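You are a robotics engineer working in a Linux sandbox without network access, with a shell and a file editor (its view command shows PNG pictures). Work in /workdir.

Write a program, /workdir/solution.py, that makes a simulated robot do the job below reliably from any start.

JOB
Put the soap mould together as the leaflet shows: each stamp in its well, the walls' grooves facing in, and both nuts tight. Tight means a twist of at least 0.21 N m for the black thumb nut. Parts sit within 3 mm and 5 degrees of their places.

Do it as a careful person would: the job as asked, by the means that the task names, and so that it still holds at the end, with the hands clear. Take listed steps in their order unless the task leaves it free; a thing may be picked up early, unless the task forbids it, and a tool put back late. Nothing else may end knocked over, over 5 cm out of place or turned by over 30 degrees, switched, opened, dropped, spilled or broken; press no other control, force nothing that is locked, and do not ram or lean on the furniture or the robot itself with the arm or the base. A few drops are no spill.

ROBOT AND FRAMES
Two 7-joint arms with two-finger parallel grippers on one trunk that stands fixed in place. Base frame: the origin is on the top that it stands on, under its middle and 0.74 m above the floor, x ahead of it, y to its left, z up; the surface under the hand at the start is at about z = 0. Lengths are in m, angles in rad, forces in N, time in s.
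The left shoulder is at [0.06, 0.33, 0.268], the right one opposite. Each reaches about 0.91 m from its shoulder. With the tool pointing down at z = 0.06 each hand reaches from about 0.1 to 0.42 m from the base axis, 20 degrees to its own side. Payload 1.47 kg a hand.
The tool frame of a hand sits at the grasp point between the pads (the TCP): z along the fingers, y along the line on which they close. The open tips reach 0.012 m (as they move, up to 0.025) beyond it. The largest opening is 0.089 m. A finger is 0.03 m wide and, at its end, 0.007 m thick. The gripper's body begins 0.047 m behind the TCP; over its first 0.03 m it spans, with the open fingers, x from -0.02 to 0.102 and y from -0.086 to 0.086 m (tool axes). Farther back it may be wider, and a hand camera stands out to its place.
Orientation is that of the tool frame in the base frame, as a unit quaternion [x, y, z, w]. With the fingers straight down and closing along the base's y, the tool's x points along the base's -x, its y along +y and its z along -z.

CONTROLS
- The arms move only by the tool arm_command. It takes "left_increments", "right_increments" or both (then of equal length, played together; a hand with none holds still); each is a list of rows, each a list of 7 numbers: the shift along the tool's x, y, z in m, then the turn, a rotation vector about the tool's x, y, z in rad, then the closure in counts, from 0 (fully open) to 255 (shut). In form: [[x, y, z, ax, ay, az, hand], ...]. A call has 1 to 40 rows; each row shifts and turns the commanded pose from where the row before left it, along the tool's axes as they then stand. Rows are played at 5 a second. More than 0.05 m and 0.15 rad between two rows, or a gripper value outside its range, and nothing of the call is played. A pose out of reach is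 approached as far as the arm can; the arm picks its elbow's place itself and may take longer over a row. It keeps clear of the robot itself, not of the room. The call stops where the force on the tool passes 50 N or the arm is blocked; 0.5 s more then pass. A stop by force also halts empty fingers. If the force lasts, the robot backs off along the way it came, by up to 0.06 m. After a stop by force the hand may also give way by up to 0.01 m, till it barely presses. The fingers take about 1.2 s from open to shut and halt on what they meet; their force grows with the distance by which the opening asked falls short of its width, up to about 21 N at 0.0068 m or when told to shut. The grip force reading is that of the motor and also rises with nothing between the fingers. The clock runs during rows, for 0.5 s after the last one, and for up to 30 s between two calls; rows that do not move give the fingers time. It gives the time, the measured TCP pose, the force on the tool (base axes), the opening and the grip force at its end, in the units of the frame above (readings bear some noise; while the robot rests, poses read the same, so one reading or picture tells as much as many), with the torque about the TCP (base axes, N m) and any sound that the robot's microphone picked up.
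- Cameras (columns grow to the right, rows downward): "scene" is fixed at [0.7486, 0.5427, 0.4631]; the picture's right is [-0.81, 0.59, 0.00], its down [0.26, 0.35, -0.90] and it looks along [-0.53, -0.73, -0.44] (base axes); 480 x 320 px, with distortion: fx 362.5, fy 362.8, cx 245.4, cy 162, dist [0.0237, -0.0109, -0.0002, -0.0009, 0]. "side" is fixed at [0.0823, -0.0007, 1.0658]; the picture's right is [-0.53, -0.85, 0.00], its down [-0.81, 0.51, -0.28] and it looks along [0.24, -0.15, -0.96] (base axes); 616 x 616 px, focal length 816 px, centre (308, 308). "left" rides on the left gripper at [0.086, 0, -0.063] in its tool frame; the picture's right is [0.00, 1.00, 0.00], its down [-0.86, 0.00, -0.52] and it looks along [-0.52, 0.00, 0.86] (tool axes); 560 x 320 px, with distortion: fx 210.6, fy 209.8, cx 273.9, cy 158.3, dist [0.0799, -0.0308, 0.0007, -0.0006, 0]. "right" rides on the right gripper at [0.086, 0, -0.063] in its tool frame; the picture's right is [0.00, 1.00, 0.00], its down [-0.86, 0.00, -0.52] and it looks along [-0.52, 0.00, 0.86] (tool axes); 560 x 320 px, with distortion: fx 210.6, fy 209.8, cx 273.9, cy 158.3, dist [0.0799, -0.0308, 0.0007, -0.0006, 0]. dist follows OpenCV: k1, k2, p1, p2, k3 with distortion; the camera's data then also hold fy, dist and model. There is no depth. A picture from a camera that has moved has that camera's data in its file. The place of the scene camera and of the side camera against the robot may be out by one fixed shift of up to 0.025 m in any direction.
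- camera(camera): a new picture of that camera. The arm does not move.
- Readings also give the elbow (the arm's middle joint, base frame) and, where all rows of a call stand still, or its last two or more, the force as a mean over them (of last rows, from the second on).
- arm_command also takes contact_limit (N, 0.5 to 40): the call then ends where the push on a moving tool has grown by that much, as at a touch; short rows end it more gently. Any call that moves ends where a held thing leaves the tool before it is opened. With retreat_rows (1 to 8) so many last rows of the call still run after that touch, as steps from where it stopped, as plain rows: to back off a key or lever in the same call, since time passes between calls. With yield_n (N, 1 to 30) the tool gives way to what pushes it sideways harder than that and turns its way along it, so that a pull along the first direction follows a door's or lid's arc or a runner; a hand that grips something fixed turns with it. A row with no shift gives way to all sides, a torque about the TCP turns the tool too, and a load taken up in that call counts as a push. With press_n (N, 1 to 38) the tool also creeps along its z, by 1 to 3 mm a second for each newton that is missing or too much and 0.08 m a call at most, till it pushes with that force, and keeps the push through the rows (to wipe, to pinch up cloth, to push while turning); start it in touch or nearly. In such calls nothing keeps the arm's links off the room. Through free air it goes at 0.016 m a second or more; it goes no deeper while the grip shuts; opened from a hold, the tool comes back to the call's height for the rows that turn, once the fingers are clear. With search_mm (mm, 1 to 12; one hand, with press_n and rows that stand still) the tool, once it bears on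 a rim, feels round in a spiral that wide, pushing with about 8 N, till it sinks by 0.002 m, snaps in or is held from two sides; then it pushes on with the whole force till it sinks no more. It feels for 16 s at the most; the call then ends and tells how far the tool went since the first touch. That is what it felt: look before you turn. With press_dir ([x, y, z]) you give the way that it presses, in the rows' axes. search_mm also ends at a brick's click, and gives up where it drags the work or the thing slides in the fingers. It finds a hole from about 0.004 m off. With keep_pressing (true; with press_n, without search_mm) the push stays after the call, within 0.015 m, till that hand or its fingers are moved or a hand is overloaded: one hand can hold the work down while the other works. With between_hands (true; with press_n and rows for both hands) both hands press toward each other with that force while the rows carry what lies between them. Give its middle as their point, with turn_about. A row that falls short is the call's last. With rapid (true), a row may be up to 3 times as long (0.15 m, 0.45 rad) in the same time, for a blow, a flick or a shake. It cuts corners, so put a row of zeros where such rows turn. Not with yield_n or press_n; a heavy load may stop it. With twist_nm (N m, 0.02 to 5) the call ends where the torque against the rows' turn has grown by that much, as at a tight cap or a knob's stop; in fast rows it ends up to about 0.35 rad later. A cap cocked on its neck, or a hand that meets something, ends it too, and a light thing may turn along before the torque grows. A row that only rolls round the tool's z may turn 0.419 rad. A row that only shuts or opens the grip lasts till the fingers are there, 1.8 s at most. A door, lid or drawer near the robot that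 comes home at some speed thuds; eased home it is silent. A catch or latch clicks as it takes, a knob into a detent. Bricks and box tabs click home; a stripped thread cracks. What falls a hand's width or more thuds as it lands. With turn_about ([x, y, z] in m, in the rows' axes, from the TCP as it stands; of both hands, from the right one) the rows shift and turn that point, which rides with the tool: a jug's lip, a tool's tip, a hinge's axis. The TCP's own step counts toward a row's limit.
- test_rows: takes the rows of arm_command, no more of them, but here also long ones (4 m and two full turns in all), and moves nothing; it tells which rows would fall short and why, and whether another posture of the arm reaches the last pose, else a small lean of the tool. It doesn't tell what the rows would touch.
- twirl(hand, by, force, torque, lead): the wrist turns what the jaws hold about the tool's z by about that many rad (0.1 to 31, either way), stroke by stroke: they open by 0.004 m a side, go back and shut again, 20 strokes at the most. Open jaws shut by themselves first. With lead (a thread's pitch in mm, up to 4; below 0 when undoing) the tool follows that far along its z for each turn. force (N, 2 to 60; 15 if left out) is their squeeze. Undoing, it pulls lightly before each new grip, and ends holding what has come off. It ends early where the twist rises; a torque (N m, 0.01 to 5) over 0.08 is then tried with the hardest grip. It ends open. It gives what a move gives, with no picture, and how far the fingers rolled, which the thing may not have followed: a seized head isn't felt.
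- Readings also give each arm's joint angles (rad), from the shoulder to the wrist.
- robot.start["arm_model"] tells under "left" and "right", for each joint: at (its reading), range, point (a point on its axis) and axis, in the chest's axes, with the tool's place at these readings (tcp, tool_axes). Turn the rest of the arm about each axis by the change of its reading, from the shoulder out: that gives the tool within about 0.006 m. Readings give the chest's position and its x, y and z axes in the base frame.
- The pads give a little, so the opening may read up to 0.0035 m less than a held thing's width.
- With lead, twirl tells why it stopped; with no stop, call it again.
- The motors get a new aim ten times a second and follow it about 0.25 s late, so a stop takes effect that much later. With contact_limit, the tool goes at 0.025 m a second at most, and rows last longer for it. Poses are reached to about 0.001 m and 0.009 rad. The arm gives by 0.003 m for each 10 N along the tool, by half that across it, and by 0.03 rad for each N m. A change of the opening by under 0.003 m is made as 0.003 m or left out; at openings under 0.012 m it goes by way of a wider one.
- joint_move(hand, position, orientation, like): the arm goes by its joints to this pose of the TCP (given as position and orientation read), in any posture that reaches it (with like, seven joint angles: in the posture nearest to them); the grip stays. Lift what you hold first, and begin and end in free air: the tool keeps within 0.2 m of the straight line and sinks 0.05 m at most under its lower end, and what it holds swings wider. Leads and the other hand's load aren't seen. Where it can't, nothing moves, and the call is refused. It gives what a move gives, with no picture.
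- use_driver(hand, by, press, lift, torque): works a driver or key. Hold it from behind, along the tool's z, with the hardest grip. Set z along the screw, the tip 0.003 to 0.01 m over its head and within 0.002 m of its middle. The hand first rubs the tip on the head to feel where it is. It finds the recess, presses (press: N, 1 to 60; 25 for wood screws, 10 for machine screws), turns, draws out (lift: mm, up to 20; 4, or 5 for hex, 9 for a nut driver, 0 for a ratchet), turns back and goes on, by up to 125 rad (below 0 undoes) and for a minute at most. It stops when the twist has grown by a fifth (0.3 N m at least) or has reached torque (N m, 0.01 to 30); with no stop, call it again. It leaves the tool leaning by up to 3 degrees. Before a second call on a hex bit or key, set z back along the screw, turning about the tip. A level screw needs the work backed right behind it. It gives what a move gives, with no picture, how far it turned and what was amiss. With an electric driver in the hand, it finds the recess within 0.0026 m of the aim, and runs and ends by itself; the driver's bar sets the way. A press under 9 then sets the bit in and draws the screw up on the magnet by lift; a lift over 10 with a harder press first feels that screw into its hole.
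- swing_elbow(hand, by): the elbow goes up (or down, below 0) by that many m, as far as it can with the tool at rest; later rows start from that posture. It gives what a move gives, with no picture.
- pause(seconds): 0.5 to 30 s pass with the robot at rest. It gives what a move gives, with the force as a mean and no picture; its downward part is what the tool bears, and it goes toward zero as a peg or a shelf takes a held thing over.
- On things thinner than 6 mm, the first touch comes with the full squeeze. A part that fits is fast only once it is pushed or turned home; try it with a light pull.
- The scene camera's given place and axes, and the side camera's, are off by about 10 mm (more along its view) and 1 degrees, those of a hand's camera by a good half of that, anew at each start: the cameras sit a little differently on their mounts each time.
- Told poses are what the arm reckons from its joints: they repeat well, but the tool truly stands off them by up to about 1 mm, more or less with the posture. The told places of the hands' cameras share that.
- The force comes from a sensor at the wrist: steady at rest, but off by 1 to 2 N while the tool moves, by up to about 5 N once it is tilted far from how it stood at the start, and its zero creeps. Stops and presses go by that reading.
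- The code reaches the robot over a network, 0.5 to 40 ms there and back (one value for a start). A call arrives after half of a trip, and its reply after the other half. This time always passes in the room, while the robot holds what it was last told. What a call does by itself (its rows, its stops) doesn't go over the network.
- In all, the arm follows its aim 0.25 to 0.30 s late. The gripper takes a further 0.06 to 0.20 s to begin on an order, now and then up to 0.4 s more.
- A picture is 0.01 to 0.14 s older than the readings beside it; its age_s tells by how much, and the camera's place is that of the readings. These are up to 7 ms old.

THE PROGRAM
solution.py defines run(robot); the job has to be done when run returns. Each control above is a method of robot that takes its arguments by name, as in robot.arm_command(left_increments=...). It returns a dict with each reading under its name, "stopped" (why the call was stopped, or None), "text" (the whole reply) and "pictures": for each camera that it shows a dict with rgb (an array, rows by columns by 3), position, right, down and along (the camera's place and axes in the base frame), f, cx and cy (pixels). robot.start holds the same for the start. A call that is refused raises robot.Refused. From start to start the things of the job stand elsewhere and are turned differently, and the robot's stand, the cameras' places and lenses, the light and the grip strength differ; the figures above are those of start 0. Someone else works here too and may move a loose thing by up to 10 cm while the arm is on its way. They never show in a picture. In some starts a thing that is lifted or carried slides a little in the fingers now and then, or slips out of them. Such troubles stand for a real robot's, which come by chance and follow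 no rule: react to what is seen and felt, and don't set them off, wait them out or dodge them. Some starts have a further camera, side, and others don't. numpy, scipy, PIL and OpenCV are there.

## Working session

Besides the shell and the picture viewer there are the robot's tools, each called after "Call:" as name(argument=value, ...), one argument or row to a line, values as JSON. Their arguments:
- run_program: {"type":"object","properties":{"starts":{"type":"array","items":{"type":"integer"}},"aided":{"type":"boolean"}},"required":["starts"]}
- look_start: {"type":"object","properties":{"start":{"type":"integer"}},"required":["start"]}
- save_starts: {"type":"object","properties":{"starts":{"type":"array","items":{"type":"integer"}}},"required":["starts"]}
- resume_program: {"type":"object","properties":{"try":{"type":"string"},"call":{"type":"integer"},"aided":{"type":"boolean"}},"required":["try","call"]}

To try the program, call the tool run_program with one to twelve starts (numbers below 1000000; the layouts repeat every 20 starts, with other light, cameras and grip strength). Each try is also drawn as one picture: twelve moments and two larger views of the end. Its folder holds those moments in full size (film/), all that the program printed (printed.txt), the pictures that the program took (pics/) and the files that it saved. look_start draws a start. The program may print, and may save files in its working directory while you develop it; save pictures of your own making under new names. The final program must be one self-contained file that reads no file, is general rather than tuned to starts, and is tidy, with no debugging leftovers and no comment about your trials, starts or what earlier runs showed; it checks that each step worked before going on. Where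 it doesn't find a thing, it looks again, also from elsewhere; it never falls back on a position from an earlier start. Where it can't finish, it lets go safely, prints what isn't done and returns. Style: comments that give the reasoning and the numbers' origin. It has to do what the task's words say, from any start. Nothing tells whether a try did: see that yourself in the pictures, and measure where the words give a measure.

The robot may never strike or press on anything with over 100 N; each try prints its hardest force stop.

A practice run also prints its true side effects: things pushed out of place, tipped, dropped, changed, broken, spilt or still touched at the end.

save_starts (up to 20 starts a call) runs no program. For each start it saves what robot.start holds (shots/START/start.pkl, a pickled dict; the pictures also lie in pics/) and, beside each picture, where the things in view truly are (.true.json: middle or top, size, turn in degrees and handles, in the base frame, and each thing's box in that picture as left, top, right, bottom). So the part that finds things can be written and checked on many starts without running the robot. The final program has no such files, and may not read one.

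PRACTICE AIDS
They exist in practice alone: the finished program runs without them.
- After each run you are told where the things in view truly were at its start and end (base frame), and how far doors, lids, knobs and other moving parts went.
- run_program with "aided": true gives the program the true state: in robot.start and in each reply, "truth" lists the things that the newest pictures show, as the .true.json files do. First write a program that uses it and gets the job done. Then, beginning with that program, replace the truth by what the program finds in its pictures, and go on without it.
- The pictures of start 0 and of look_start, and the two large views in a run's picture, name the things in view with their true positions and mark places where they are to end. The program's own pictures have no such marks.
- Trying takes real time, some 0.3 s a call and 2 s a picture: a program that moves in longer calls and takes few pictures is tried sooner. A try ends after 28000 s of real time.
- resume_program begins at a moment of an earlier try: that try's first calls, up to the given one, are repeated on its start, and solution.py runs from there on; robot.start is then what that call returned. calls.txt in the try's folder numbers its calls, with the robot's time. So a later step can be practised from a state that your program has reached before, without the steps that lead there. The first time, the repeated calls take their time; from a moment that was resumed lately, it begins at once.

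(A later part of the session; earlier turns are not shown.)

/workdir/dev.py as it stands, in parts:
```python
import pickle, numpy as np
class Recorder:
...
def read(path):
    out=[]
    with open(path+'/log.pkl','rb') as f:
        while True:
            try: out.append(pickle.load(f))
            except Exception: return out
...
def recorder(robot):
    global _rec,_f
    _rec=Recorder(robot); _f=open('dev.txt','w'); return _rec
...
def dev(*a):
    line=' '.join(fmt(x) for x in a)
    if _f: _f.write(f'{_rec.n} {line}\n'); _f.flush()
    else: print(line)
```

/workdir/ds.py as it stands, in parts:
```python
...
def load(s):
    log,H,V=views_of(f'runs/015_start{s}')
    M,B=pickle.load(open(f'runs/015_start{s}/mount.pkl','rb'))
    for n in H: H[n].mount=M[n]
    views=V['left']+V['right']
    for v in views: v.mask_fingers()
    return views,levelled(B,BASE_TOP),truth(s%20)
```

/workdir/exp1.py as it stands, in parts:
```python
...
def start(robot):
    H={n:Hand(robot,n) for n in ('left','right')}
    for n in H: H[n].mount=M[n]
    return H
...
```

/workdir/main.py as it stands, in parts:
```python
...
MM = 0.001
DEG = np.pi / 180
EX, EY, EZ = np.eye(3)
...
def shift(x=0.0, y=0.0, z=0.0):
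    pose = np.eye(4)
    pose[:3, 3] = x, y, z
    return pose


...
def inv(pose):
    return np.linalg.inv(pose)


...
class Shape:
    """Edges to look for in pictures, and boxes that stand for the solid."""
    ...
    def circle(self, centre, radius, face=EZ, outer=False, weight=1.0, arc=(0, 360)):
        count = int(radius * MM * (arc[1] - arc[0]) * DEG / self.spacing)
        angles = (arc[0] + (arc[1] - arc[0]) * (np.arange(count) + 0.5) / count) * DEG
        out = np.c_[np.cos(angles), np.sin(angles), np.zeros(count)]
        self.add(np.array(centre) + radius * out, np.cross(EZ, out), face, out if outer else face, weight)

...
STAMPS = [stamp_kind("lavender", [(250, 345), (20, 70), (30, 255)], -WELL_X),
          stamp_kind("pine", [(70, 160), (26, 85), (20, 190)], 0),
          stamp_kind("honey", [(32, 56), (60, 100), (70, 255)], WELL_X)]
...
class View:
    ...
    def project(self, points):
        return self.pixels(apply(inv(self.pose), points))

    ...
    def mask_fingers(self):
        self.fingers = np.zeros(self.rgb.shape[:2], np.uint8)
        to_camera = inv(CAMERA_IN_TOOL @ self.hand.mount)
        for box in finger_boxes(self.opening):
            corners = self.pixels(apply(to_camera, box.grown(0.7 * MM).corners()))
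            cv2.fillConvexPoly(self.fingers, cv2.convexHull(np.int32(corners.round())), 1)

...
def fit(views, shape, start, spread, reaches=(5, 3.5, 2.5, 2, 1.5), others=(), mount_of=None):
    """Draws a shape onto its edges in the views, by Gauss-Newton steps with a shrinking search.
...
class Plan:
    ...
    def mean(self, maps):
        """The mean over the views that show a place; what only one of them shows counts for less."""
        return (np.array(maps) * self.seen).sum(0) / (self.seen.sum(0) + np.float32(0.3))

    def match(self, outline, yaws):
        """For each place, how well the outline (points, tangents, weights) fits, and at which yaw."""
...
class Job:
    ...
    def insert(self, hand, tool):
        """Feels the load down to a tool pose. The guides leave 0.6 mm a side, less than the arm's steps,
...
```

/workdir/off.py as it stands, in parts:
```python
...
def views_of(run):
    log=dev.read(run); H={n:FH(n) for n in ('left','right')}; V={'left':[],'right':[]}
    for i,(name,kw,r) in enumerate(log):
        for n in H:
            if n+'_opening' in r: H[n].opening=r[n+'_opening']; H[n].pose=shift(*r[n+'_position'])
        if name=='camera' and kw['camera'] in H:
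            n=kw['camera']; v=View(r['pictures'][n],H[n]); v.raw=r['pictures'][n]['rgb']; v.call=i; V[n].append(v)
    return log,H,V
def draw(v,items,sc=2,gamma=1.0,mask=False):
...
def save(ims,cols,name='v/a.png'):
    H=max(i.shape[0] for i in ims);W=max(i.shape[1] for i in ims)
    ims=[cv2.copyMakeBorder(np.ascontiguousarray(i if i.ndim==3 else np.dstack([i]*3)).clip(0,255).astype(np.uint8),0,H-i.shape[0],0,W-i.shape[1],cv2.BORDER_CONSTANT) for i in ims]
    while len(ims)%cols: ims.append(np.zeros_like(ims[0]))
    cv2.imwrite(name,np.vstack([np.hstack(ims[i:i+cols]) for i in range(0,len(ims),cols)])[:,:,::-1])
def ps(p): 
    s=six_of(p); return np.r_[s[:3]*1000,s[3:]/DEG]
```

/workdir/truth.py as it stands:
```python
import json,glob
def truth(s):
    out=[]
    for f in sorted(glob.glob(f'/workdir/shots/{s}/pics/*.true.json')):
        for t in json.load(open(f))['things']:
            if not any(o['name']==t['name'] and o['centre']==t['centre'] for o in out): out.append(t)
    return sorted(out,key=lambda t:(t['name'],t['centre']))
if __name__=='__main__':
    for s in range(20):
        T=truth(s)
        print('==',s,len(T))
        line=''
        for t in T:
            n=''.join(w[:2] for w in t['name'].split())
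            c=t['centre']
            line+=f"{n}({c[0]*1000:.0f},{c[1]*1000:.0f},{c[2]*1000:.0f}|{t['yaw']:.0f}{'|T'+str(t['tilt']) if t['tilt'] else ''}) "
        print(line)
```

View /workdir/runs/016_start0/film.png

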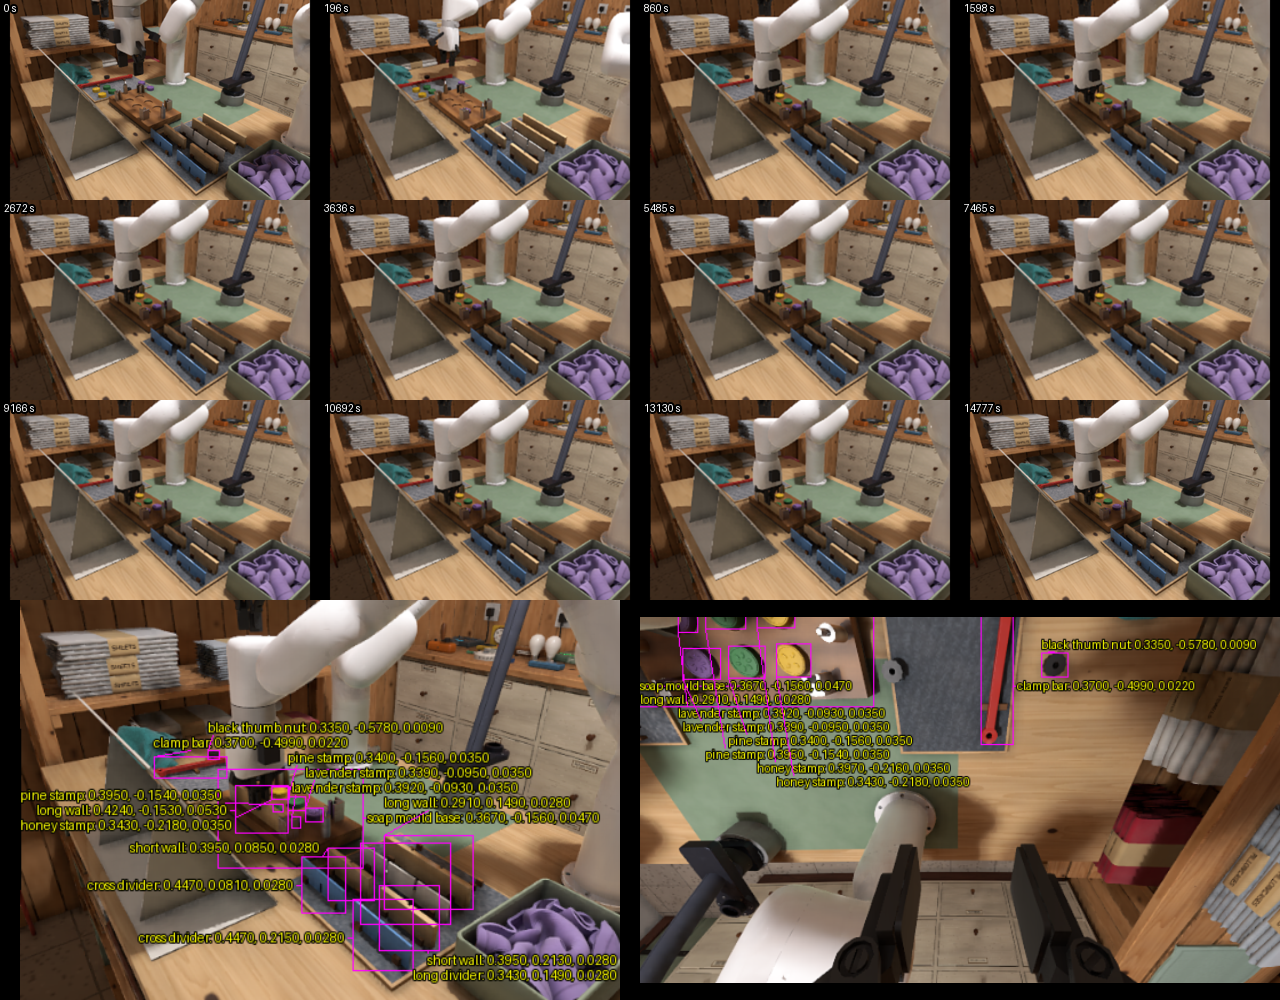

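```bash
cd /workdir && cat lg.py && python - <<'E'
import pickle
out=[]
with open('runs/016_start0/log.pkl','rb') as f:
    for i in range(335): out.append(pickle.load(f))
with open('runs/016_start0/log2.pkl','wb') as f:
    for o in out: pickle.dump(o,f)
import os; os.replace('runs/016_start0/log2.pkl','runs/016_start0/log.pkl')
E
python lg.py 016 304 326 | cut -c1-220; python lg.py 016 92 97 | cut -c1-260
```

```text
import sys,dev,re,numpy as np
np.set_printoptions(suppress=True,precision=1,linewidth=200)
run=sys.argv[1]; a=int(sys.argv[2]); b=int(sys.argv[3])
import glob
run=glob.glob(f'runs/{run}*')[0]
for i,(name,kw,r) in enumerate(dev.read(run)):
    if not a<=i<=b or name=='start': continue
    if name=='camera': print(i,'camera',kw['camera']); continue
    if 'refused' in r: print(i,name,'REFUSED',r['refused']); continue
    h=kw.get('hand') or ('left' if 'left_increments' in kw else 'right')
    rows=np.array(kw.get(h+'_increments',[[0]*7]))
    o={k:(round(v,3) if isinstance(v,float) else v) for k,v in kw.items() if 'incr' not in k}
    if name=='test_rows': print(i,'test',h,r['text'][:150].replace('\n',' ')); continue
    st=(r.get('stopped') or '').replace('the force on the tool changed by as much as was asked','touch').replace("; the commanded pose now lies on the row's line, as far along as the tool got",'').replace('stopped in row ','R').replace(' hand','')
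    print(i,'' if name=='arm_command' else name,h[0],len(rows),rows[:,:3].sum(0)*1000,int(rows[-1,6]),o or '','->',np.array(r[h+'_position'])*1000,'F',np.array(r[h+'_ft_force']),'o',r[h+'_opening'],st,r.get('sound',''))
304  l 4 [ 0.1 -0.1 43. ] 174  -> [238.2 149.3  84.9] F [ 0.  -0.1 -0.2] o 0.0281  
305 camera left
306  l 1 [-0.   0.1  8. ] 174  -> [239.1 149.   76.4] F [-0.3 -0.3 -0.4] o 0.0281  
307  l 8 [ 0.  0. 22.] 174 {'contact_limit': 4} -> [238.6 149.1  55.1] F [ 0.  -0.1  0.1] o 0.0281  
308  l 1 [0. 0. 0.] 255  -> [238.6 149.1  55. ] F [ 0.5  0.  -0.1] o 0.0101  
309 camera left
310  l 3 [ -0.   0. -30.] 255  -> [238.4 149.5  85. ] F [ 0.2 -0.1 -0.6] o 0.0101  
311  l 3 [ -0.    0.  -87.4] 255  -> [238.8 149.3 172.6] F [ 0.   0.  -0.5] o 0.0101  
312 joint_move l 1 [0 0 0] 0 {'hand': 'left', 'position': [0.4242902316613187, -0.15325794475256077, 0.1720011277626292], 'like': [0.9240276027511491, 0.5009146654753511, 0.0, 1.5262172000558687, 0.002721542830342649, 1.
313  l 4 [-0.1  0.  32. ] 255  -> [ 423.9 -153.4  139.6] F [ 0.1 -0.2 -0.8] o 0.0101  
314 camera left
315  l 4 [ 0.3  0.1 19. ] 255  -> [ 424.2 -153.1  120.9] F [-0.1 -0.3 -0.4] o 0.0101  
316  l 9 [-0.  0.  7.] 255 {'contact_limit': 1.5} -> [ 424.2 -153.8  115.4] F [0.  0.  0.2] o 0.0101 R8 (left): touch 
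317  l 19 [-0.  -0.   1.8] 255  -> [ 424.1 -153.3  113.5] F [ 0.   0.5 -0.5] o 0.0101  
318  l 15 [-0.1  0.  30.6] 255 {'contact_limit': 5} -> [ 424.4 -153.4   83.5] F [-0.9  1.2  2.9] o 0.0101  
319  l 7 [-0.  0.  7.] 255 {'contact_limit': 5} -> [ 424.4 -153.4   83.4] F [ 0.2 -0.2  0.3] o 0.0101 R3 (left): touch 
320  l 19 [-0.   0.   1.8] 255  -> [ 424.4 -153.4   83.4] F [-0.4  0.8  4.1] o 0.0101  
321  l 6 [-0.   0.   5.2] 255 {'contact_limit': 5} -> [ 424.3 -153.3   83.3] F [ 0.3 -0.3  1.2] o 0.0101 R5 (left): touch 
322  l 19 [-0.   0.   1.8] 255  -> [ 424.4 -153.5   83.2] F [-0.7  1.1  4.1] o 0.0101  
323  l 4 [-0.   0.   3.4] 255 {'contact_limit': 5} -> [ 424.3 -153.3   83.2] F [-0.8  1.   3.4] o 0.0101 R4 (left): touch 
324  l 19 [-0.   0.   1.8] 255  -> [ 424.4 -153.6   83. ] F [-0.3  1.2  4.3] o 0.0101  
325  l 2 [-0.   0.   1.6] 255 {'contact_limit': 5} -> [ 424.4 -153.6   83. ] F [-1.   1.4  5.8] o 0.0101  
326  l 1 [ 0.  0. -0.] 255 {'contact_limit': 5} -> [ 424.4 -153.6   83. ] F [-1.   1.6  6.1] o 0.0101  
92 camera right
93  r 4 [ 8.3 -0.5 41.7] 99  -> [ 221.1 -315.2   53.3] F [-0.1 -0.1  0.3] o 0.0538  
94 camera right
95  r 1 [ 1.7 -0.3  7. ] 99  -> [ 220.4 -315.6   45.3] F [0.  0.3 0.1] o 0.0538  
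96  r 6 [ 2.7 -0.  14.1] 99 {'contact_limit': 4} -> [ 220.7 -315.6   40.2] F [-0.2  0.   0.2] o 0.0538  
97  r 1 [ -5.6   0.  -29.5] 99  -> [ 220.8 -315.4   70.1] F [ 0.  -0.2 -0.2] o 0.0538  
```

```bash
cd /workdir && tail -n 2 runs/016_start0/dev.txt; python lg.py 013 1 60 | cut -c1-170; grep -n "def insert" -A32 exp1.py
```

```text
19197   feed True [0.1 0.2 0.1]m [0.70 -0.70 0.20] [-0.05 0.17 0.00]
19198   feed True [0.1 0.2 0.1]m [1.00 -1.00 -0.10] [-0.01 0.21 -0.01]
1  l 4 [  58.2    0.1 -119.9] 0  -> [398.9 -67.2 349.7] F [-0.3  0.  -0.2] o 0.0889  
2  l 23 [-356.2   88.2   20. ] 0  -> [299.3 500.7 329.5] F [-0.3  0.2 -0.3] o 0.0889  
3  r 1 [ 0.   0.  -0.6] 0  -> [ 377.2 -461.7  350.4] F [-0.1  0.   0.1] o 0.0889  
4  r 23 [27.8 47.5 20. ] 0  -> [ 299.3 -500.3  329.4] F [ 0.2 -0.2  0.5] o 0.0889  
5  l 12 [-224.7  186.3  160. ] 0  -> [239.1 148.9 169. ] F [ 0.1  0.1 -0.4] o 0.0889  
6  l 1 [0. 0. 0.] 174  -> [239.4 148.9 169.2] F [0.  0.3 0.1] o 0.0281  
7  l 4 [ 0.  0. 52.] 174  -> [239.2 148.9 117.7] F [-0.2  0.  -0.2] o 0.0281  
8 camera left
9  l 1 [-0.3  0.2 37. ] 174  -> [239.4 148.9  80.9] F [0.1 0.  0.1] o 0.0281  
10  l 8 [ 0.  0. 26.] 174 {'contact_limit': 5} -> [239.7 148.7  55.2] F [-0.1  0.1 -0.1] o 0.0281  
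11 camera left
12  l 1 [0. 0. 0.] 255  -> [239.7 148.8  55. ] F [ 0.   0.2 -0.1] o 0.0101  
13 camera left
14  l 4 [  0.   0. -30.] 255  -> [239.5 149.   85.3] F [ 0.   0.4 -0.6] o 0.0101  
15 camera left
16  l 3 [  0.   0. -85.] 255  -> [238.9 148.9 169.9] F [-0.1 -0.2 -0.7] o 0.0101  
17  l 23 [ 28.8 200.7  -0. ] 255  -> [ 310.6 -158.   169.6] F [ 0.   0.2 -0.6] o 0.0101  
18  l 3 [ 0.  0. 33.] 255  -> [ 310.8 -156.8  136.7] F [ 0.   0.  -0.4] o 0.0101  
19 camera left
20  l 4 [ 0.  0. 17.] 255  -> [ 311.  -157.1  119.9] F [-0.1  0.2 -0.4] o 0.0101  
21  l 9 [0. 0. 7.] 255 {'contact_limit': 1.5} -> [ 310.6 -157.6  115.2] F [-0.4 -0.1 -0.4] o 0.0101 R7 (left): touch 
22  l 19 [-0.  -0.   1.8] 255  -> [ 310.6 -157.1  113.7] F [-0.4  0.2 -0.5] o 0.0101  
23  l 3 [0.  0.  0.4] 255 {'contact_limit': 1.5} -> [ 310.6 -157.1  113.6] F [-0.4  0.3 -0.2] o 0.0101  
24  l 15 [ 0.  0. 31.] 255 {'contact_limit': 3} -> [ 310.7 -156.9   82.1] F [-0.1 -0.1 -0.5] o 0.0101  
25  l 6 [0. 0. 6.] 255 {'contact_limit': 3} -> [ 310.5 -157.4   79.5] F [ 0.3 -0.2  0. ] o 0.0101 R6 (left): touch 
26  l 1 [0. 0. 0.] 202  -> [ 310.5 -157.3   79.4] F [ 0.2  0.  -0.1] o 0.0191  
27  l 5 [  0.   0. -30.] 202  -> [ 310.8 -157.6  109.8] F [0.2 0.2 0.1] o 0.0191  
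28 camera left
29  l 2 [  0.    0.  -60.5] 202  -> [ 310.6 -156.6  169.9] F [ 0.2  0.3 -0.4] o 0.0191  
30  l 8 [-306.8   12.8    0. ] 202  -> [290.7 149.4 170.7] F [-0.1  0.1  0.1] o 0.0191  
31  l 1 [0. 0. 0.] 174  -> [290.7 149.2 170.5] F [ 0.   0.3 -0.2] o 0.0281  
32  l 4 [-0.  0. 52.] 174  -> [290.7 149.4 118. ] F [0.  0.1 0. ] o 0.0281  
33 camera left
34  l 1 [ 0.1 -0.2 37. ] 174  -> [291.5 149.   81.1] F [0.1 0.1 0.1] o 0.0281  
35  l 8 [ 0. -0. 26.] 174 {'contact_limit': 5} -> [291.5 148.8  55.5] F [-0.1  0.1 -0.1] o 0.0281  
36  l 1 [ 0. -0.  0.] 255  -> [291.5 148.8  55.5] F [-0.1  0.  -0.1] o 0.0101  
37  l 2 [  0.  -0. -30.] 255  -> [291.4 148.8  85.7] F [ 0.2  0.  -0.6] o 0.0101  
38  l 3 [  0.   0. -85.] 255  -> [291.1 149.3 170.6] F [ 0.2  0.  -0.7] o 0.0101  
39  l 9 [ 304.3 -128.1   -0. ] 255  -> [ 424.6 -153.   169.9] F [ 0.1  0.1 -0.2] o 0.0101  
40  l 3 [ 0.  -0.  32.5] 255  -> [ 424.4 -152.8  137.7] F [ 0.2  0.2 -0.7] o 0.0101  
41 camera left
42  l 4 [ 0. -0. 17.] 255  -> [ 425.2 -152.8  120.8] F [ 0.   0.1 -0.5] o 0.0101  
43  l 9 [ 0. -0.  7.] 255 {'contact_limit': 1.5} -> [ 424.9 -152.9  115.9] F [-0.4  0.2 -0.7] o 0.0101 R8 (left): touch 
44  l 19 [-0.  -0.   1.8] 255  -> [ 424.8 -153.3  114.1] F [-0.3  0.2 -0.5] o 0.0101  
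45  l 3 [ 0.  -0.   0.6] 255 {'contact_limit': 1.5} -> [ 424.8 -153.3  114. ] F [ 0.1  0.3 -0.4] o 0.0101  
46  l 15 [ 0. -0. 31.] 255 {'contact_limit': 3} -> [ 424.8 -153.2   82.5] F [ 0.1 -0.1 -0.3] o 0.0101  
47  l 6 [ 0. -0.  6.] 255 {'contact_limit': 3} -> [ 424.8 -153.6   80.2] F [0.  0.5 0.6] o 0.0101 R6 (left): touch 
48  l 1 [ 0. -0.  0.] 202  -> [ 424.8 -153.6   80.1] F [ 0.   0.2 -0.1] o 0.0191  
49  l 5 [  0.  -0. -30.] 202  -> [ 425.1 -153.1  110. ] F [ 0.2 -0.1 -0.1] o 0.0191  
50 camera left
51  l 2 [  0.   -0.  -59.8] 202  -> [ 424.4 -153.2  169.9] F [ 0.4  0.2 -0.5] o 0.0191  
52  l 23 [ -26.3 -152.5   -0. ] 202  -> [395.   85.6 169.7] F [ 0.3 -0.1  0.1] o 0.0191  
53  l 1 [0. 0. 0.] 174  -> [395.1  85.6 169.7] F [ 0.1  0.  -0.2] o 0.0281  
54  l 4 [-0.  0. 52.] 174  -> [395.1  84.6 117.8] F [0.  0.2 0. ] o 0.0281  
55 camera left
56  l 1 [-0.9  0.4 37. ] 174  -> [395.   84.6  80.5] F [-0.2 -0.1 -0.2] o 0.0281  
57  l 8 [ 0.  0. 26.] 174 {'contact_limit': 5} -> [395.4  84.2  55. ] F [ 0.1  0.2 -0.1] o 0.0281  
58  l 1 [0. 0. 0.] 255  -> [395.4  84.2  55. ] F [ 0.1 -0.1 -0.1] o 0.0101  
59  l 2 [  0.   0. -30.] 255  -> [395.5  84.3  85.3] F [ 0.   0.2 -0.5] o 0.0101  
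60  l 3 [  0.   0. -85.] 255  -> [395.1  84.  170.6] F [-0.1  0.1 -0.7] o 0.0101  
```

```bash
cd /workdir && grep "feed True" runs/016_start0/dev.txt | awk 'NR>7' | awk '{z=$6; if (z!=p && z!=pp) print; pp=p; p=z}' | head -50
```

```text
325   feed True [0.2 -0.0 3.0]m [-1.00 1.40 5.80] [0.21 0.04 0.08]
536   feed True [0.3 -0.0 2.9]m [-0.70 1.30 5.60] [0.08 0.02 0.09]
701   feed True [0.3 -0.1 2.8]m [-0.70 1.30 5.00] [0.03 -0.02 0.10]
875   feed True [0.3 -0.1 2.7]m [-0.80 0.60 5.20] [0.06 -0.06 0.06]
1058   feed True [0.3 -0.2 2.6]m [-0.60 0.40 4.80] [0.08 -0.06 0.07]
1249   feed True [0.3 -0.3 2.5]m [-0.40 0.50 4.50] [0.05 -0.04 0.06]
1451   feed True [0.3 -0.5 2.2]m [-0.50 0.20 4.30] [0.01 -0.06 0.05]
1666   feed True [0.2 -0.5 2.1]m [-0.30 0.20 4.30] [0.03 -0.04 0.05]
1894   feed True [0.2 -0.6 2.0]m [-0.50 -0.40 3.90] [0.07 -0.09 0.03]
2131   feed True [0.2 -0.6 1.9]m [-0.50 -0.40 3.60] [0.08 -0.12 0.04]
2378   feed True [0.2 -0.6 1.8]m [-0.20 -0.70 3.50] [0.08 -0.09 0.03]
2635   feed True [0.2 -0.5 1.7]m [0.10 -0.20 3.20] [0.02 -0.05 0.04]
2901   feed True [0.1 -0.3 1.9]m [-0.30 -0.60 3.40] [0.12 -0.11 0.05]
3177   feed True [0.0 -0.3 1.8]m [-0.20 -0.40 3.10] [0.06 -0.09 0.05]
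3462   feed True [0.0 -0.2 1.7]m [-0.40 -0.30 3.00] [0.03 -0.10 0.06]
3760   feed True [0.0 -0.2 1.6]m [-0.40 -0.70 2.70] [0.11 -0.11 0.08]
4070   feed True [-0.1 -0.2 1.5]m [-0.30 -0.30 2.90] [0.02 -0.10 0.08]
4394   feed True [-0.1 -0.1 1.4]m [-0.50 -0.20 2.70] [0.00 -0.11 0.08]
4731   feed True [-0.1 -0.1 1.0]m [-0.40 -0.50 2.50] [0.05 -0.09 0.10]
5071   feed True [-0.1 -0.1 0.9]m [-0.30 -0.50 2.70] [0.05 -0.07 0.09]
5414   feed True [-0.1 -0.0 0.8]m [-0.40 -0.40 2.30] [0.00 -0.06 0.06]
5753   feed True [-0.1 -0.0 0.7]m [-0.60 -0.70 2.30] [0.06 -0.05 0.08]
6094   feed True [0.0 0.1 0.6]m [-0.90 -0.60 2.50] [0.08 -0.04 0.07]
6515   feed True [0.1 0.1 0.5]m [-0.50 -0.50 1.80] [0.04 -0.02 0.07]
6991   feed True [0.1 0.1 0.6]m [-0.60 -0.30 1.20] [-0.04 -0.05 0.05]
7561   feed True [0.1 0.2 0.5]m [-0.60 -0.70 1.30] [0.05 -0.07 0.05]
8041   feed True [0.1 0.2 0.4]m [-0.40 -0.40 0.70] [0.01 -0.05 0.03]
8057   feed True [0.1 0.1 0.3]m [-0.80 0.10 1.40] [-0.01 -0.06 0.13]
8061   feed True [0.1 0.2 0.3]m [-0.10 -1.00 1.20] [-0.15 -0.06 0.06]
8099   feed True [0.1 0.2 0.2]m [-0.50 -0.80 0.00] [0.03 -0.09 0.05]
8138   feed True [0.1 0.1 0.1]m [-0.90 -0.30 1.10] [0.24 -0.02 0.13]
8146   feed True [0.0 0.2 0.2]m [-0.40 -0.80 -0.10] [0.08 -0.07 0.04]
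12237   feed True [0.1 0.2 -0.0]m [0.00 -1.00 -1.00] [0.07 0.03 0.04]
12239   feed True [0.1 0.2 0.1]m [0.20 -1.10 -1.10] [0.11 0.06 0.04]
12241   feed True [0.1 0.2 -0.0]m [0.00 -1.10 -0.90] [0.14 0.05 0.05]
12245   feed True [0.1 0.2 -0.0]m [0.30 -1.20 -1.30] [0.11 0.06 0.04]
12255   feed True [0.1 0.2 0.1]m [0.00 -1.10 -0.90] [0.10 0.03 0.04]
12261   feed True [0.1 0.2 -0.0]m [0.10 -1.40 -0.80] [0.16 0.05 0.04]
12265   feed True [0.1 0.1 0.1]m [0.30 -1.10 -1.00] [0.11 0.09 0.05]
12273   feed True [0.1 0.2 0.1]m [0.00 -1.20 -1.30] [0.09 0.02 0.04]
12277   feed True [0.1 0.2 0.1]m [0.20 -1.00 -1.10] [0.08 0.05 0.05]
12296   feed True [0.1 0.2 0.1]m [0.40 -1.00 -0.90] [0.07 0.10 0.05]
12299   feed True [0.1 0.2 0.1]m [0.10 -1.20 -1.00] [0.10 0.04 0.05]
12306   feed True [0.0 0.2 0.1]m [0.00 -1.20 -1.00] [0.11 0.03 0.05]
12313   feed True [0.0 0.2 0.1]m [-0.10 -1.20 -1.20] [0.11 0.01 0.05]
12330   feed True [0.1 0.2 0.1]m [0.10 -1.10 -1.10] [0.10 0.04 0.05]
12351   feed True [0.1 0.2 0.1]m [0.50 -1.40 -1.40] [0.07 0.07 0.04]
12358   feed True [0.1 0.1 0.1]m [0.00 -1.20 -0.40] [0.16 0.06 0.06]
12364   feed True [0.1 0.2 0.1]m [-0.10 -0.90 -1.10] [0.07 0.01 0.05]
12374   feed True [0.1 0.2 0.1]m [0.30 -0.90 -1.10] [0.07 0.08 0.05]
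```

```bash
cd /workdir && python - <<'E'
s=open('dev.py').read()
s=s.replace("            s.n+=1\n","            s.n+=1\n            if s.n>LIMIT or time.time()-s.t0>SECONDS: dev('GUARD'); raise SystemExit('guard')\n")
s=s.replace("import pickle, numpy as np","import pickle, time, numpy as np\nLIMIT=1600; SECONDS=5400")
s=s.replace("s.n=0\n","s.n=0; s.t0=time.time()\n")
open('dev.py','w').write(s)
E
cat > solution.py <<'E'
import sys; sys.path.insert(0,'/workdir')
from dev import dev, recorder
def run(robot):
    robot=recorder(robot)
    robot.camera(camera='left')
    r=robot.arm_command(left_increments=[[0,0,0,0,0,0,200]])
    print(r['text'])
    robot.camera(camera='left')
E
```

```text
(no output)
```

Call:
resume_program(
  try="runs/016_start0",
  call=318,
)

```text
start 0: the program ran to its end; ended at 391 s after 3 calls; force stops 0; side effects: none; picture: runs/017_start0/film.png
truly, at the start (base frame, m): soap mould base middle [0.367, -0.155, 0.047], turned -88.0 degrees; long wall middle [0.239, 0.149, 0.028], turned 90.0 degrees; short wall middle [0.395, 0.213, 0.028], turned 90.0 degrees; cross divider middle [0.447, 0.215, 0.028], turned -90.0 degrees; long wall middle [0.291, 0.149, 0.028], turned 90.0 degrees; short wall middle [0.395, 0.085, 0.028], turned 90.0 degrees; cross divider middle [0.447, 0.081, 0.028], turned -90.0 degrees; long divider middle [0.343, 0.149, 0.028], turned -90.0 degrees; lavender stamp middle [0.222, -0.318, 0.007], turned -157.0 degrees; lavender stamp middle [0.233, -0.383, 0.015], turned -149.0 degrees; pine stamp middle [0.398, -0.376, 0.015], turned 177.0 degrees; pine stamp middle [0.399, -0.434, 0.015], turned -176.0 degrees; honey stamp middle [0.451, -0.366, 0.015], turned -90.0 degrees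; honey stamp middle [0.451, -0.436, 0.015], turned -90.0 degrees; clamp bar middle [0.37, -0.499, 0.022], turned -4.0 degrees; black thumb nut middle [0.335, -0.578, 0.009], turned 124.0 degrees
truly, at the end (base frame, m): soap mould base middle [0.367, -0.155, 0.047], turned -88.0 degrees; long wall middle [0.424, -0.154, 0.053], turned 92.0 degrees; short wall middle [0.395, 0.213, 0.028], turned 90.0 degrees; cross divider middle [0.447, 0.215, 0.028], turned -90.0 degrees; long wall middle [0.291, 0.149, 0.028], turned 90.0 degrees; short wall middle [0.395, 0.085, 0.028], turned 90.0 degrees; cross divider middle [0.447, 0.081, 0.028], turned -90.0 degrees; long divider middle [0.343, 0.149, 0.028], turned -90.0 degrees; lavender stamp middle [0.392, -0.092, 0.035], turned -95.0 degrees; lavender stamp middle [0.339, -0.095, 0.035], turned -178.0 degrees; pine stamp middle [0.34, -0.156, 0.035], turned 164.0 degrees; pine stamp middle [0.395, -0.154, 0.035], turned -124.0 degrees; honey stamp middle [0.397, -0.216, 0.035], turned -118.0 degrees; honey stamp middle [0.343, -0.218, 0.035], turned -38.0 degrees; clamp bar middle [0.37, -0.499, 0.022], turned -4.0 degrees; black thumb nut middle [0.335, -0.578, 0.009], turned 124.0 degrees
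t: 390.9
left_position: [0.4242, -0.1531, 0.0824]
left_orientation: [0.719, -0.695, 0.004, 0.001]
left_ft_force: [0.0, 0.2, 0.0]
left_mean force: [-0.21, 0.17, 0.71]
left_wrist_torque: [-0.04, 0.0, 0.02]
left_opening: 0.0191
left_finger_force: 0.0
left_joint angles: [0.92, 0.606, 0.005, 1.63, -0.002, 0.899, -0.613]
left_elbow: [0.1871, 0.1631, 0.4789]
right_position: [0.2699, -0.4399, 0.3598]
right_orientation: [1.0, -0.001, 0.001, -0.002]
right_ft_force: [0.3, 0.4, 0.1]
right_mean force: [0.32, 0.34, 0.09]
right_wrist_torque: [-0.07, 0.04, 0.01]
right_opening: 0.0445
right_finger_force: 0.1
right_joint angles: [-0.492, -0.81, 0.003, 2.318, 0.007, 1.634, -0.489]
right_elbow: [-0.095, -0.2469, 0.508]
left joints allow a turn about the tool's z of: [2.967, -4.189]
chest position: [-0.0001, 0.0001, 0.268]
chest axes: [[1.0, 0.0, 0.0], [0.0, 1.0, 0.0], [0.0, 0.0, 1.0]]
```

```bash
cd /workdir && cat off.py && ls runs/017_start0/pics | tail; ls runs/016_start0/pics | tail -4; cat mont.py
```

```text
# offline helpers
from main import *
import dev, time
np.set_printoptions(suppress=True,precision=2,linewidth=170)
class FH:
    def __init__(s,name): s.name=name; s.mount=np.eye(4); s.opening=0.089
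def views_of(run):
    log=dev.read(run); H={n:FH(n) for n in ('left','right')}; V={'left':[],'right':[]}
    for i,(name,kw,r) in enumerate(log):
        for n in H:
            if n+'_opening' in r: H[n].opening=r[n+'_opening']; H[n].pose=shift(*r[n+'_position'])
        if name=='camera' and kw['camera'] in H:
            n=kw['camera']; v=View(r['pictures'][n],H[n]); v.raw=r['pictures'][n]['rgb']; v.call=i; V[n].append(v)
    return log,H,V
def draw(v,items,sc=2,gamma=1.0,mask=False):
    im=cv2.resize((255*(v.raw/255.)**gamma).astype(np.uint8),None,fx=sc,fy=sc,interpolation=cv2.INTER_CUBIC)
    for it in items:
        shape,pose=it[:2]
        pts=shape.visible_edges(apply(inv(pose),v.pose[:3,3]))[0]
        if not len(pts): continue
        for u in v.project(apply(pose,pts)):
            if abs(u).max()<2000: cv2.circle(im,tuple(((u+0.5)*sc-0.5).round().astype(int)),1 if sc>2 else 0,it[2] if len(it)>2 else (0,255,0),-1)
    if mask:
        m=cv2.resize(v.fingers,None,fx=sc,fy=sc,interpolation=cv2.INTER_NEAREST)
        cv2.drawContours(im,cv2.findContours(m,cv2.RETR_LIST,cv2.CHAIN_APPROX_NONE)[0],-1,(255,0,255),1)
    return im
def save(ims,cols,name='v/a.png'):
    H=max(i.shape[0] for i in ims);W=max(i.shape[1] for i in ims)
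    ims=[cv2.copyMakeBorder(np.ascontiguousarray(i if i.ndim==3 else np.dstack([i]*3)).clip(0,255).astype(np.uint8),0,H-i.shape[0],0,W-i.shape[1],cv2.BORDER_CONSTANT) for i in ims]
    while len(ims)%cols: ims.append(np.zeros_like(ims[0]))
    cv2.imwrite(name,np.vstack([np.hstack(ims[i:i+cols]) for i in range(0,len(ims),cols)])[:,:,::-1])
def ps(p): 
    s=six_of(p); return np.r_[s[:3]*1000,s[3:]/DEG]
356_left.json
356_left.png
358_left.json
358_left.png
344_left.json
344_left.png
350_left.json
350_left.png
import cv2,sys,numpy as np
# mont.py out cols scale [rot] files...
out,cols,sc=sys.argv[1],int(sys.argv[2]),float(sys.argv[3]); fs=sys.argv[4:]
rot=False
if fs[0]=='rot': rot=True; fs=fs[1:]
ims=[]
for f in fs:
    im=cv2.imread(f)
    if rot: im=im[::-1,::-1]
    im=cv2.resize(im,None,fx=sc,fy=sc,interpolation=cv2.INTER_CUBIC if sc>1 else cv2.INTER_AREA)
    p=f.split('/')
    cv2.putText(im,(p[-3] if len(p)>2 else '')+' '+p[-1][:-4],(3,14),0,0.45,(0,255,255),1)
    ims.append(im)
H=max(i.shape[0] for i in ims);W=max(i.shape[1] for i in ims)
ims=[cv2.copyMakeBorder(i,0,H-i.shape[0],0,W-i.shape[1],cv2.BORDER_CONSTANT) for i in ims]
while len(ims)%cols: ims.append(np.zeros_like(ims[0]))
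cv2.imwrite(out,np.vstack([np.hstack(ims[i:i+cols]) for i in range(0,len(ims),cols)]))
```

```bash
cd /workdir && ls runs/017_start0/pics; python mont.py v/a.png 2 1.4 runs/016_start0/pics/344_left.png runs/016_start0/pics/350_left.png runs/017_start0/pics/356_left.png runs/017_start0/pics/358_left.png
```

```text
356_left.json
356_left.png
358_left.json
358_left.png
```

View /workdir/v/a.png

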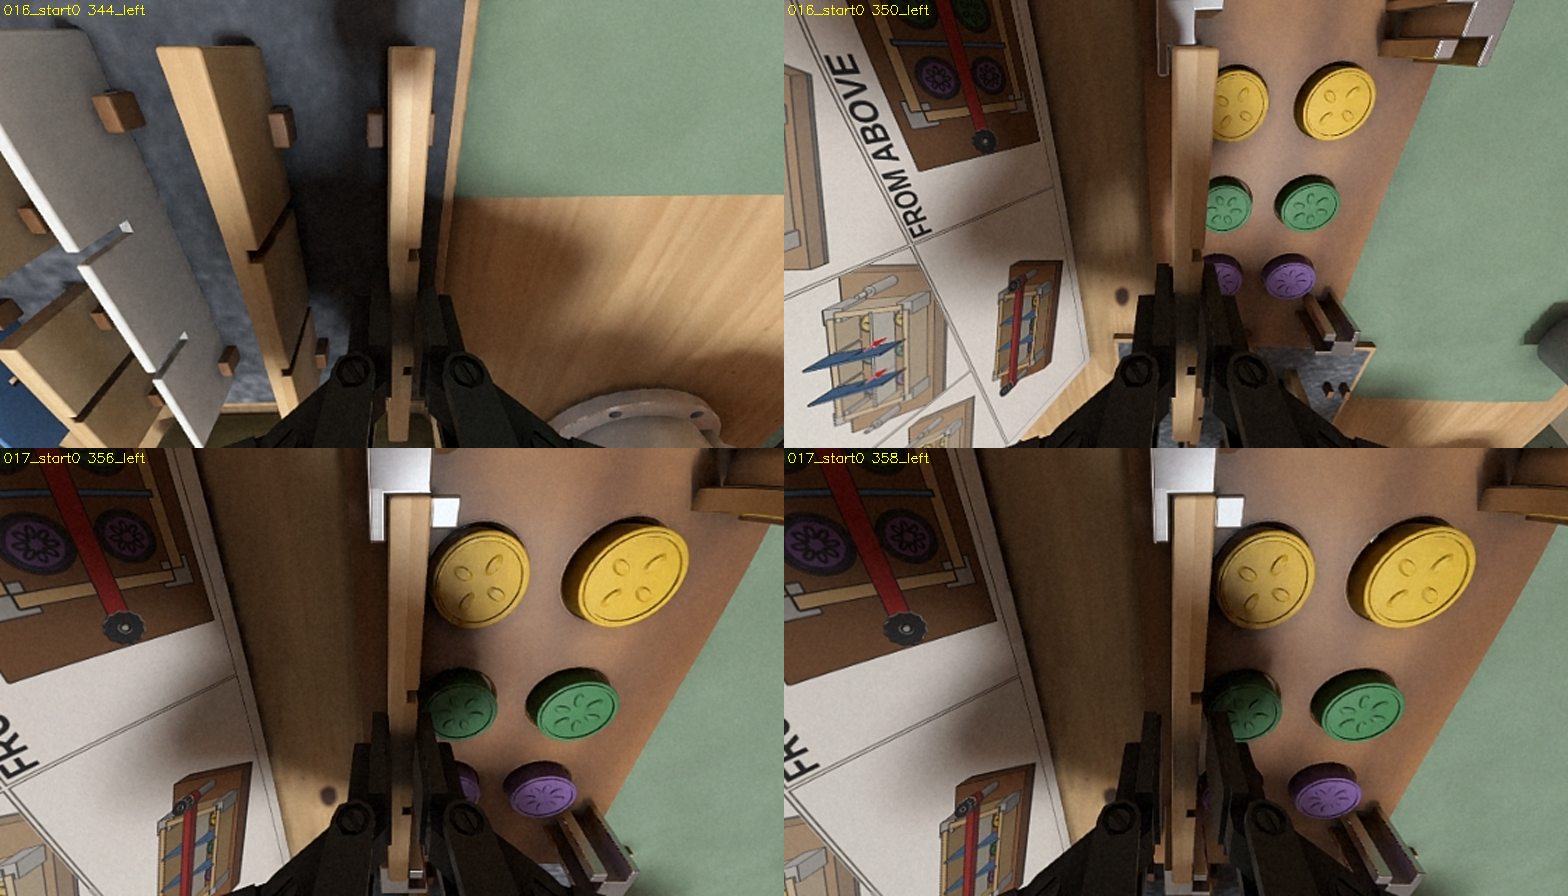

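```bash
cd /workdir
cat ds.py truth.py | head -60; python - <<'E'
import dev
L=dev.read('runs/016_start0')
for i in (96,115): print(L[i][2]['text'][:900]); print()
print(L[115][2].keys())
E
```

```text
from off import *
import pickle,os
from truth import truth
def load(s):
    log,H,V=views_of(f'runs/015_start{s}')
    M,B=pickle.load(open(f'runs/015_start{s}/mount.pkl','rb'))
    for n in H: H[n].mount=M[n]
    views=V['left']+V['right']
    for v in views: v.mask_fingers()
    return views,levelled(B,BASE_TOP),truth(s%20)
import json,glob
def truth(s):
    out=[]
    for f in sorted(glob.glob(f'/workdir/shots/{s}/pics/*.true.json')):
        for t in json.load(open(f))['things']:
            if not any(o['name']==t['name'] and o['centre']==t['centre'] for o in out): out.append(t)
    return sorted(out,key=lambda t:(t['name'],t['centre']))
if __name__=='__main__':
    for s in range(20):
        T=truth(s)
        print('==',s,len(T))
        line=''
        for t in T:
            n=''.join(w[:2] for w in t['name'].split())
            c=t['centre']
            line+=f"{n}({c[0]*1000:.0f},{c[1]*1000:.0f},{c[2]*1000:.0f}|{t['yaw']:.0f}{'|T'+str(t['tilt']) if t['tilt'] else ''}) "
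        print(line)
t: 148.8
left_position: [0.2701, 0.4397, 0.36]
left_orientation: [1.0, 0.002, 0.0, 0.0]
left_ft_force: [0.0, 0.0, 0.1]
left_wrist_torque: [0.0, 0.01, 0.01]
left_opening: 0.0889
left_finger_force: 0.0
left_joint angles: [-0.492, -0.81, 0.005, 2.318, 0.005, 1.634, -0.485]
left_elbow: [-0.0951, 0.2471, 0.5079]
right_position: [0.2207, -0.3156, 0.0402]
right_orientation: [0.941, -0.326, -0.092, -0.021]
right_ft_force: [-0.2, 0.0, 0.2]
right_wrist_torque: [-0.01, -0.04, 0.01]
right_opening: 0.0538
right_finger_force: 0.1
right_joint angles: [-0.279, -0.656, 0.415, 3.161, 0.492, 0.822, 0.325]
right_elbow: [-0.0691, -0.2711, 0.5299]
right hand out of reach, approached as far as the arm can: row 3 (row 3: the arm would meet the robot's body; short by 0.004 m and 0.0 rad)
right joints allow a turn about the tool's z of: [0.0, -3.316]
chest position: [-0.0001, 0.0001, 0.268]
chest axes: [[1.0, 0.0

t: 168.5
left_position: [0.2701, 0.4397, 0.36]
left_orientation: [1.0, 0.002, 0.0, 0.0]
left_ft_force: [0.0, 0.0, -0.5]
left_mean force: [0.02, 0.09, -0.15]
left_wrist_torque: [0.0, 0.02, 0.01]
left_opening: 0.0889
left_finger_force: 0.0
left_joint angles: [-0.492, -0.81, 0.005, 2.318, 0.005, 1.634, -0.485]
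left_elbow: [-0.0951, 0.2471, 0.5079]
right_position: [0.2193, -0.3175, 0.0329]
right_orientation: [0.986, -0.128, -0.103, -0.012]
right_ft_force: [0.0, 0.3, 1.2]
right_mean force: [-1.55, 0.58, 5.17]
right_wrist_torque: [-0.04, 0.01, 0.01]
right_opening: 0.0538
right_finger_force: 0.0
right_joint angles: [0.019, -0.539, 0.003, 3.152, 0.087, 0.731, 0.209]
right_elbow: [-0.045, -0.3321, 0.5459]
right joints allow a turn about the tool's z of: [2.094, -3.142]
chest position: [-0.0001, 0.0001, 0.268]
chest axes: [[1.0, 0.0, 0.0], [0.0, 1.0, 0.0], [0.0, 0.0, 1.0]]
stopped in row 6 (right 

dict_keys(['stopped', 'text', 't', 'left_position', 'left_orientation', 'left_ft_force', 'left_mean force', 'left_wrist_torque', 'left_opening', 'left_finger_force', 'left_joint angles', 'left_elbow', 'right_position', 'right_orientation', 'right_ft_force', 'right_mean force', 'right_wrist_torque', 'right_opening', 'right_finger_force', 'right_joint angles', 'right_elbow', "right joints allow a turn about the tool's z of", 'chest position', 'chest axes', 'stopped in row 6 (right hand)', 'pictures'])
```

```bash
cd /workdir && cat > dev.py <<'E'
import pickle, time, os, glob, numpy as np
LIMIT=1700; SECONDS=5400
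class End(BaseException): pass
class Recorder:
    """Wraps the robot; logs every call. With a replay list, the first calls are answered from an earlier log."""
    def __init__(s,robot,replay=None,write=True):
        s.r=robot; s.replay=replay or []; s.Refused=robot.Refused; s.n=0; s.t0=time.time()
        s.start=s.replay[0][2] if s.replay else robot.start
        s.f=open('log.pkl' if write else os.devnull,'wb'); pickle.dump(('start',{},s.start),s.f)
    def __getattr__(s,name):
        def call(**kw):
            s.n+=1
            if s.n>LIMIT or time.time()-s.t0>SECONDS: dev('GUARD'); raise SystemExit('guard')
            if s.n<len(s.replay):
                nm,k,r=s.replay[s.n]
                if nm!=name or set(k)!=set(kw): dev('REPLAY MISMATCH',nm,list(k),name,list(kw)); raise End()
                pickle.dump((nm,k,r),s.f)
                if 'refused' in r: raise s.Refused(r['refused'])
                return r
            try: r=getattr(s.r,name)(**kw)
            except s.Refused as e:
                pickle.dump((name,kw,{'refused':str(e)}),s.f); s.f.flush(); raise
            pickle.dump((name,kw,r),s.f); s.f.flush()
            if r.get('sound'): dev('SOUND',r['sound'])
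            return r
        return call
class NoRobot:
    class Refused(Exception): pass
    def __getattr__(s,name): raise End()
def read(path,most=10**9):
    if not os.path.isdir(path): path=glob.glob(f'/workdir/runs/{path}*')[0]
    out=[]
    with open(path+'/log.pkl','rb') as f:
        while len(out)<=most:
            try: out.append(pickle.load(f))
            except Exception: break
    return out
_rec=None; _f=None; quiet=False
def recorder(robot):
    global _rec,_f
    if isinstance(robot,Recorder): _rec=robot; return robot
    replay=None
    if robot.start['t']>1:
        run,n=open('/workdir/replay.txt').read().split(); replay=read(run,int(n))
    _rec=Recorder(robot,replay); _f=open('dev.txt','w'); return _rec
def offline(run,most=10**9): return recorder(Recorder(NoRobot(),read(run,most),write=False))
def fmt(a):
    if isinstance(a,np.ndarray) and a.shape==(4,4):
        R=a[:3,:3]; yaw=np.degrees(np.arctan2(R[1,0],R[0,0])); pitch=-np.degrees(np.arcsin(np.clip(R[2,0],-1,1))); roll=np.degrees(np.arctan2(R[2,1],R[2,2]))
        return '<%.1f %.1f %.1f|r%.1f p%.1f y%.1f>'%(*a[:3,3]*1000,roll,pitch,yaw)
    if isinstance(a,np.ndarray):
        if 0<abs(a).max()<0.045 and len(a)==3: return '['+' '.join('%.1f'%(x*1000) for x in a)+']m'
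        return '['+' '.join('%.2f'%x for x in a)+']'
    if isinstance(a,(float,np.floating)): return '%.4f'%a if abs(a)<0.1 else '%.2f'%a
    return str(a)
def dev(*a):
    line=' '.join(fmt(x) for x in a)
    if _f: _f.write(f'{_rec.n} {line}\n'); _f.flush()
    elif not quiet: print(_rec.n if _rec else '',line)
E
cat > t6.py <<'E'
# bias of the models against truth, with the mounts of a run
from off import *
from truth import truth
import sys
run,s=sys.argv[1],int(sys.argv[2])
log,H,V=views_of(run)
import re
for l in open(glob.glob(f'runs/{run}*')[0]+'/dev.txt') if (glob:=__import__('glob')) else 0:
    m=re.match(r'\d+ base (\w+) .* mount <(\S+) (\S+) (\S+)\|r(\S+) p(\S+) y(\S+)>',l)
    if m:
        x=np.array(m.groups()[1:],float); M=shift(*x[:3]*MM); M[:3,:3]=Rotation.from_euler('xyz',x[3:],degrees=True).as_matrix(); H[m.group(1)].mount=M
for n in V:
    for v in V[n]: v.mask_fingers()
T=truth(s%20)
for t in T:
    if 'stamp' in t['name']: print(t)
import pickle
E
python t6.py 016 0 | head -3
```

```text
{'name': 'honey stamp', 'centre': [0.451, -0.436, 0.015], 'size': [0.036, 0.036, 0.014], 'yaw': -90.0, 'tilt': 0, 'foot_top_z': [0.008, 0.023], 'box': [-22, 88, 19, 118]}
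{'name': 'honey stamp', 'centre': [0.451, -0.366, 0.015], 'size': [0.036, 0.036, 0.014], 'yaw': -90.0, 'tilt': 0, 'foot_top_z': [0.008, 0.023], 'box': [31, 88, 72, 118]}
{'name': 'lavender stamp', 'centre': [0.222, -0.318, 0.007], 'size': [0.036, 0.036, 0.014], 'yaw': -157.0, 'tilt': 0, 'foot_top_z': [0.0, 0.015]}
```

```bash
cd /workdir && export OMP_NUM_THREADS=1 OPENBLAS_NUM_THREADS=1 && cat > rl.py <<'E'
# views of a run with its mounts
from off import *
from truth import truth
import re,glob
def load(run):
    log,H,V=views_of(run); B={}
    def P(g):
        x=np.array(g,float); M=shift(*x[:3]*MM); M[:3,:3]=Rotation.from_euler('xyz',x[3:],degrees=True).as_matrix(); return M
    pat=r'<(\S+) (\S+) (\S+)\|r(\S+) p(\S+) y(\S+)>'
    for l in open(glob.glob(f'runs/{run}*')[0]+'/dev.txt'):
        m=re.match(r'\d+ base (\w+) '+pat+r' .* mount '+pat,l)
        if m: B[m.group(1)]=P(m.groups()[1:7]); H[m.group(1)].mount=P(m.groups()[7:])
    W={}
    for n in V:
        for v in V[n]: v.mask_fingers(); W[v.call]=v
    return log,H,W,B
E
cat > t6.py <<'E'
from rl import *
log,H,W,B=load('016')
S={(233,-383):(144,146,150),(398,-376):(176,178,182),(399,-434):(208,210,214),(451,-436):(240,242,246),(451,-366):(272,274,278)}
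def shp(rt,rb,h=14.5):
    s=Shape(1.5); s.circle([0,0,h/2],rt,EZ,outer=True); s.circle([0,0,-h/2],rb,-EZ,outer=True); return s
for rt,rb in ((18,18),(17.7,17.7),(17.4,17.4),(17.4,18),(17.1,18)):
    E=[];Q=[]
    for (x,y),cs in S.items():
        for c in cs:
            T=shift(x*MM,y*MM,15.25*MM)
            f=fit([W[c]],shp(rt,rb),T,[3*MM]*3+[0.1*DEG]*3,(4,3,2,1.5,1.5)); E.append(ps(inv(T)@f.pose)[:3]); Q.append(f.support)
    E=np.array(E).reshape(5,3,3); print(rt,rb,E.mean(0).ravel(),E[:,:,2].std(0),np.mean(Q))
ims=[]
for (x,y),cs in list(S.items())[::2]:
    for c in cs[1:]:
        v=W[c]; T=shift(x*MM,y*MM,15.25*MM); u=v.project(T[None,:3,3])[0].astype(int)
        ims.append(draw(v,[(STAMPS[0].shape,T)],5)[max(0,u[1]-55)*5:(u[1]+55)*5,(u[0]-55)*5:(u[0]+55)*5])
save(ims,3)
E
python t6.py
```

```text
18 18 [-0.26  0.3  -0.71 -1.27  0.18 -1.78 -1.78  0.06 -1.9 ] [0.73 0.55 0.88] 0.6504987617780762
17.7 17.7 [ 0.75  0.35  0.96 -0.11  0.21 -0.48 -0.74  0.04 -0.96] [0.69 0.5  0.79] 0.6392301928433913
17.4 17.4 [ 1.42  0.35  2.17  1.08  0.3   0.89 -0.88  0.34 -0.91] [1.09 0.4  0.48] 0.6223302518306163
17.4 18 [ 0.86  0.49  1.51  0.74  0.38  0.67 -0.48 -0.04 -0.85] [1.88 0.42 1.33] 0.5999398178881824
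17.1 18 [ 0.45  0.6   1.54 -0.13 -0.35  0.07 -2.27  0.43 -1.72] [1.41 0.89 0.29] 0.5834327700853927
```

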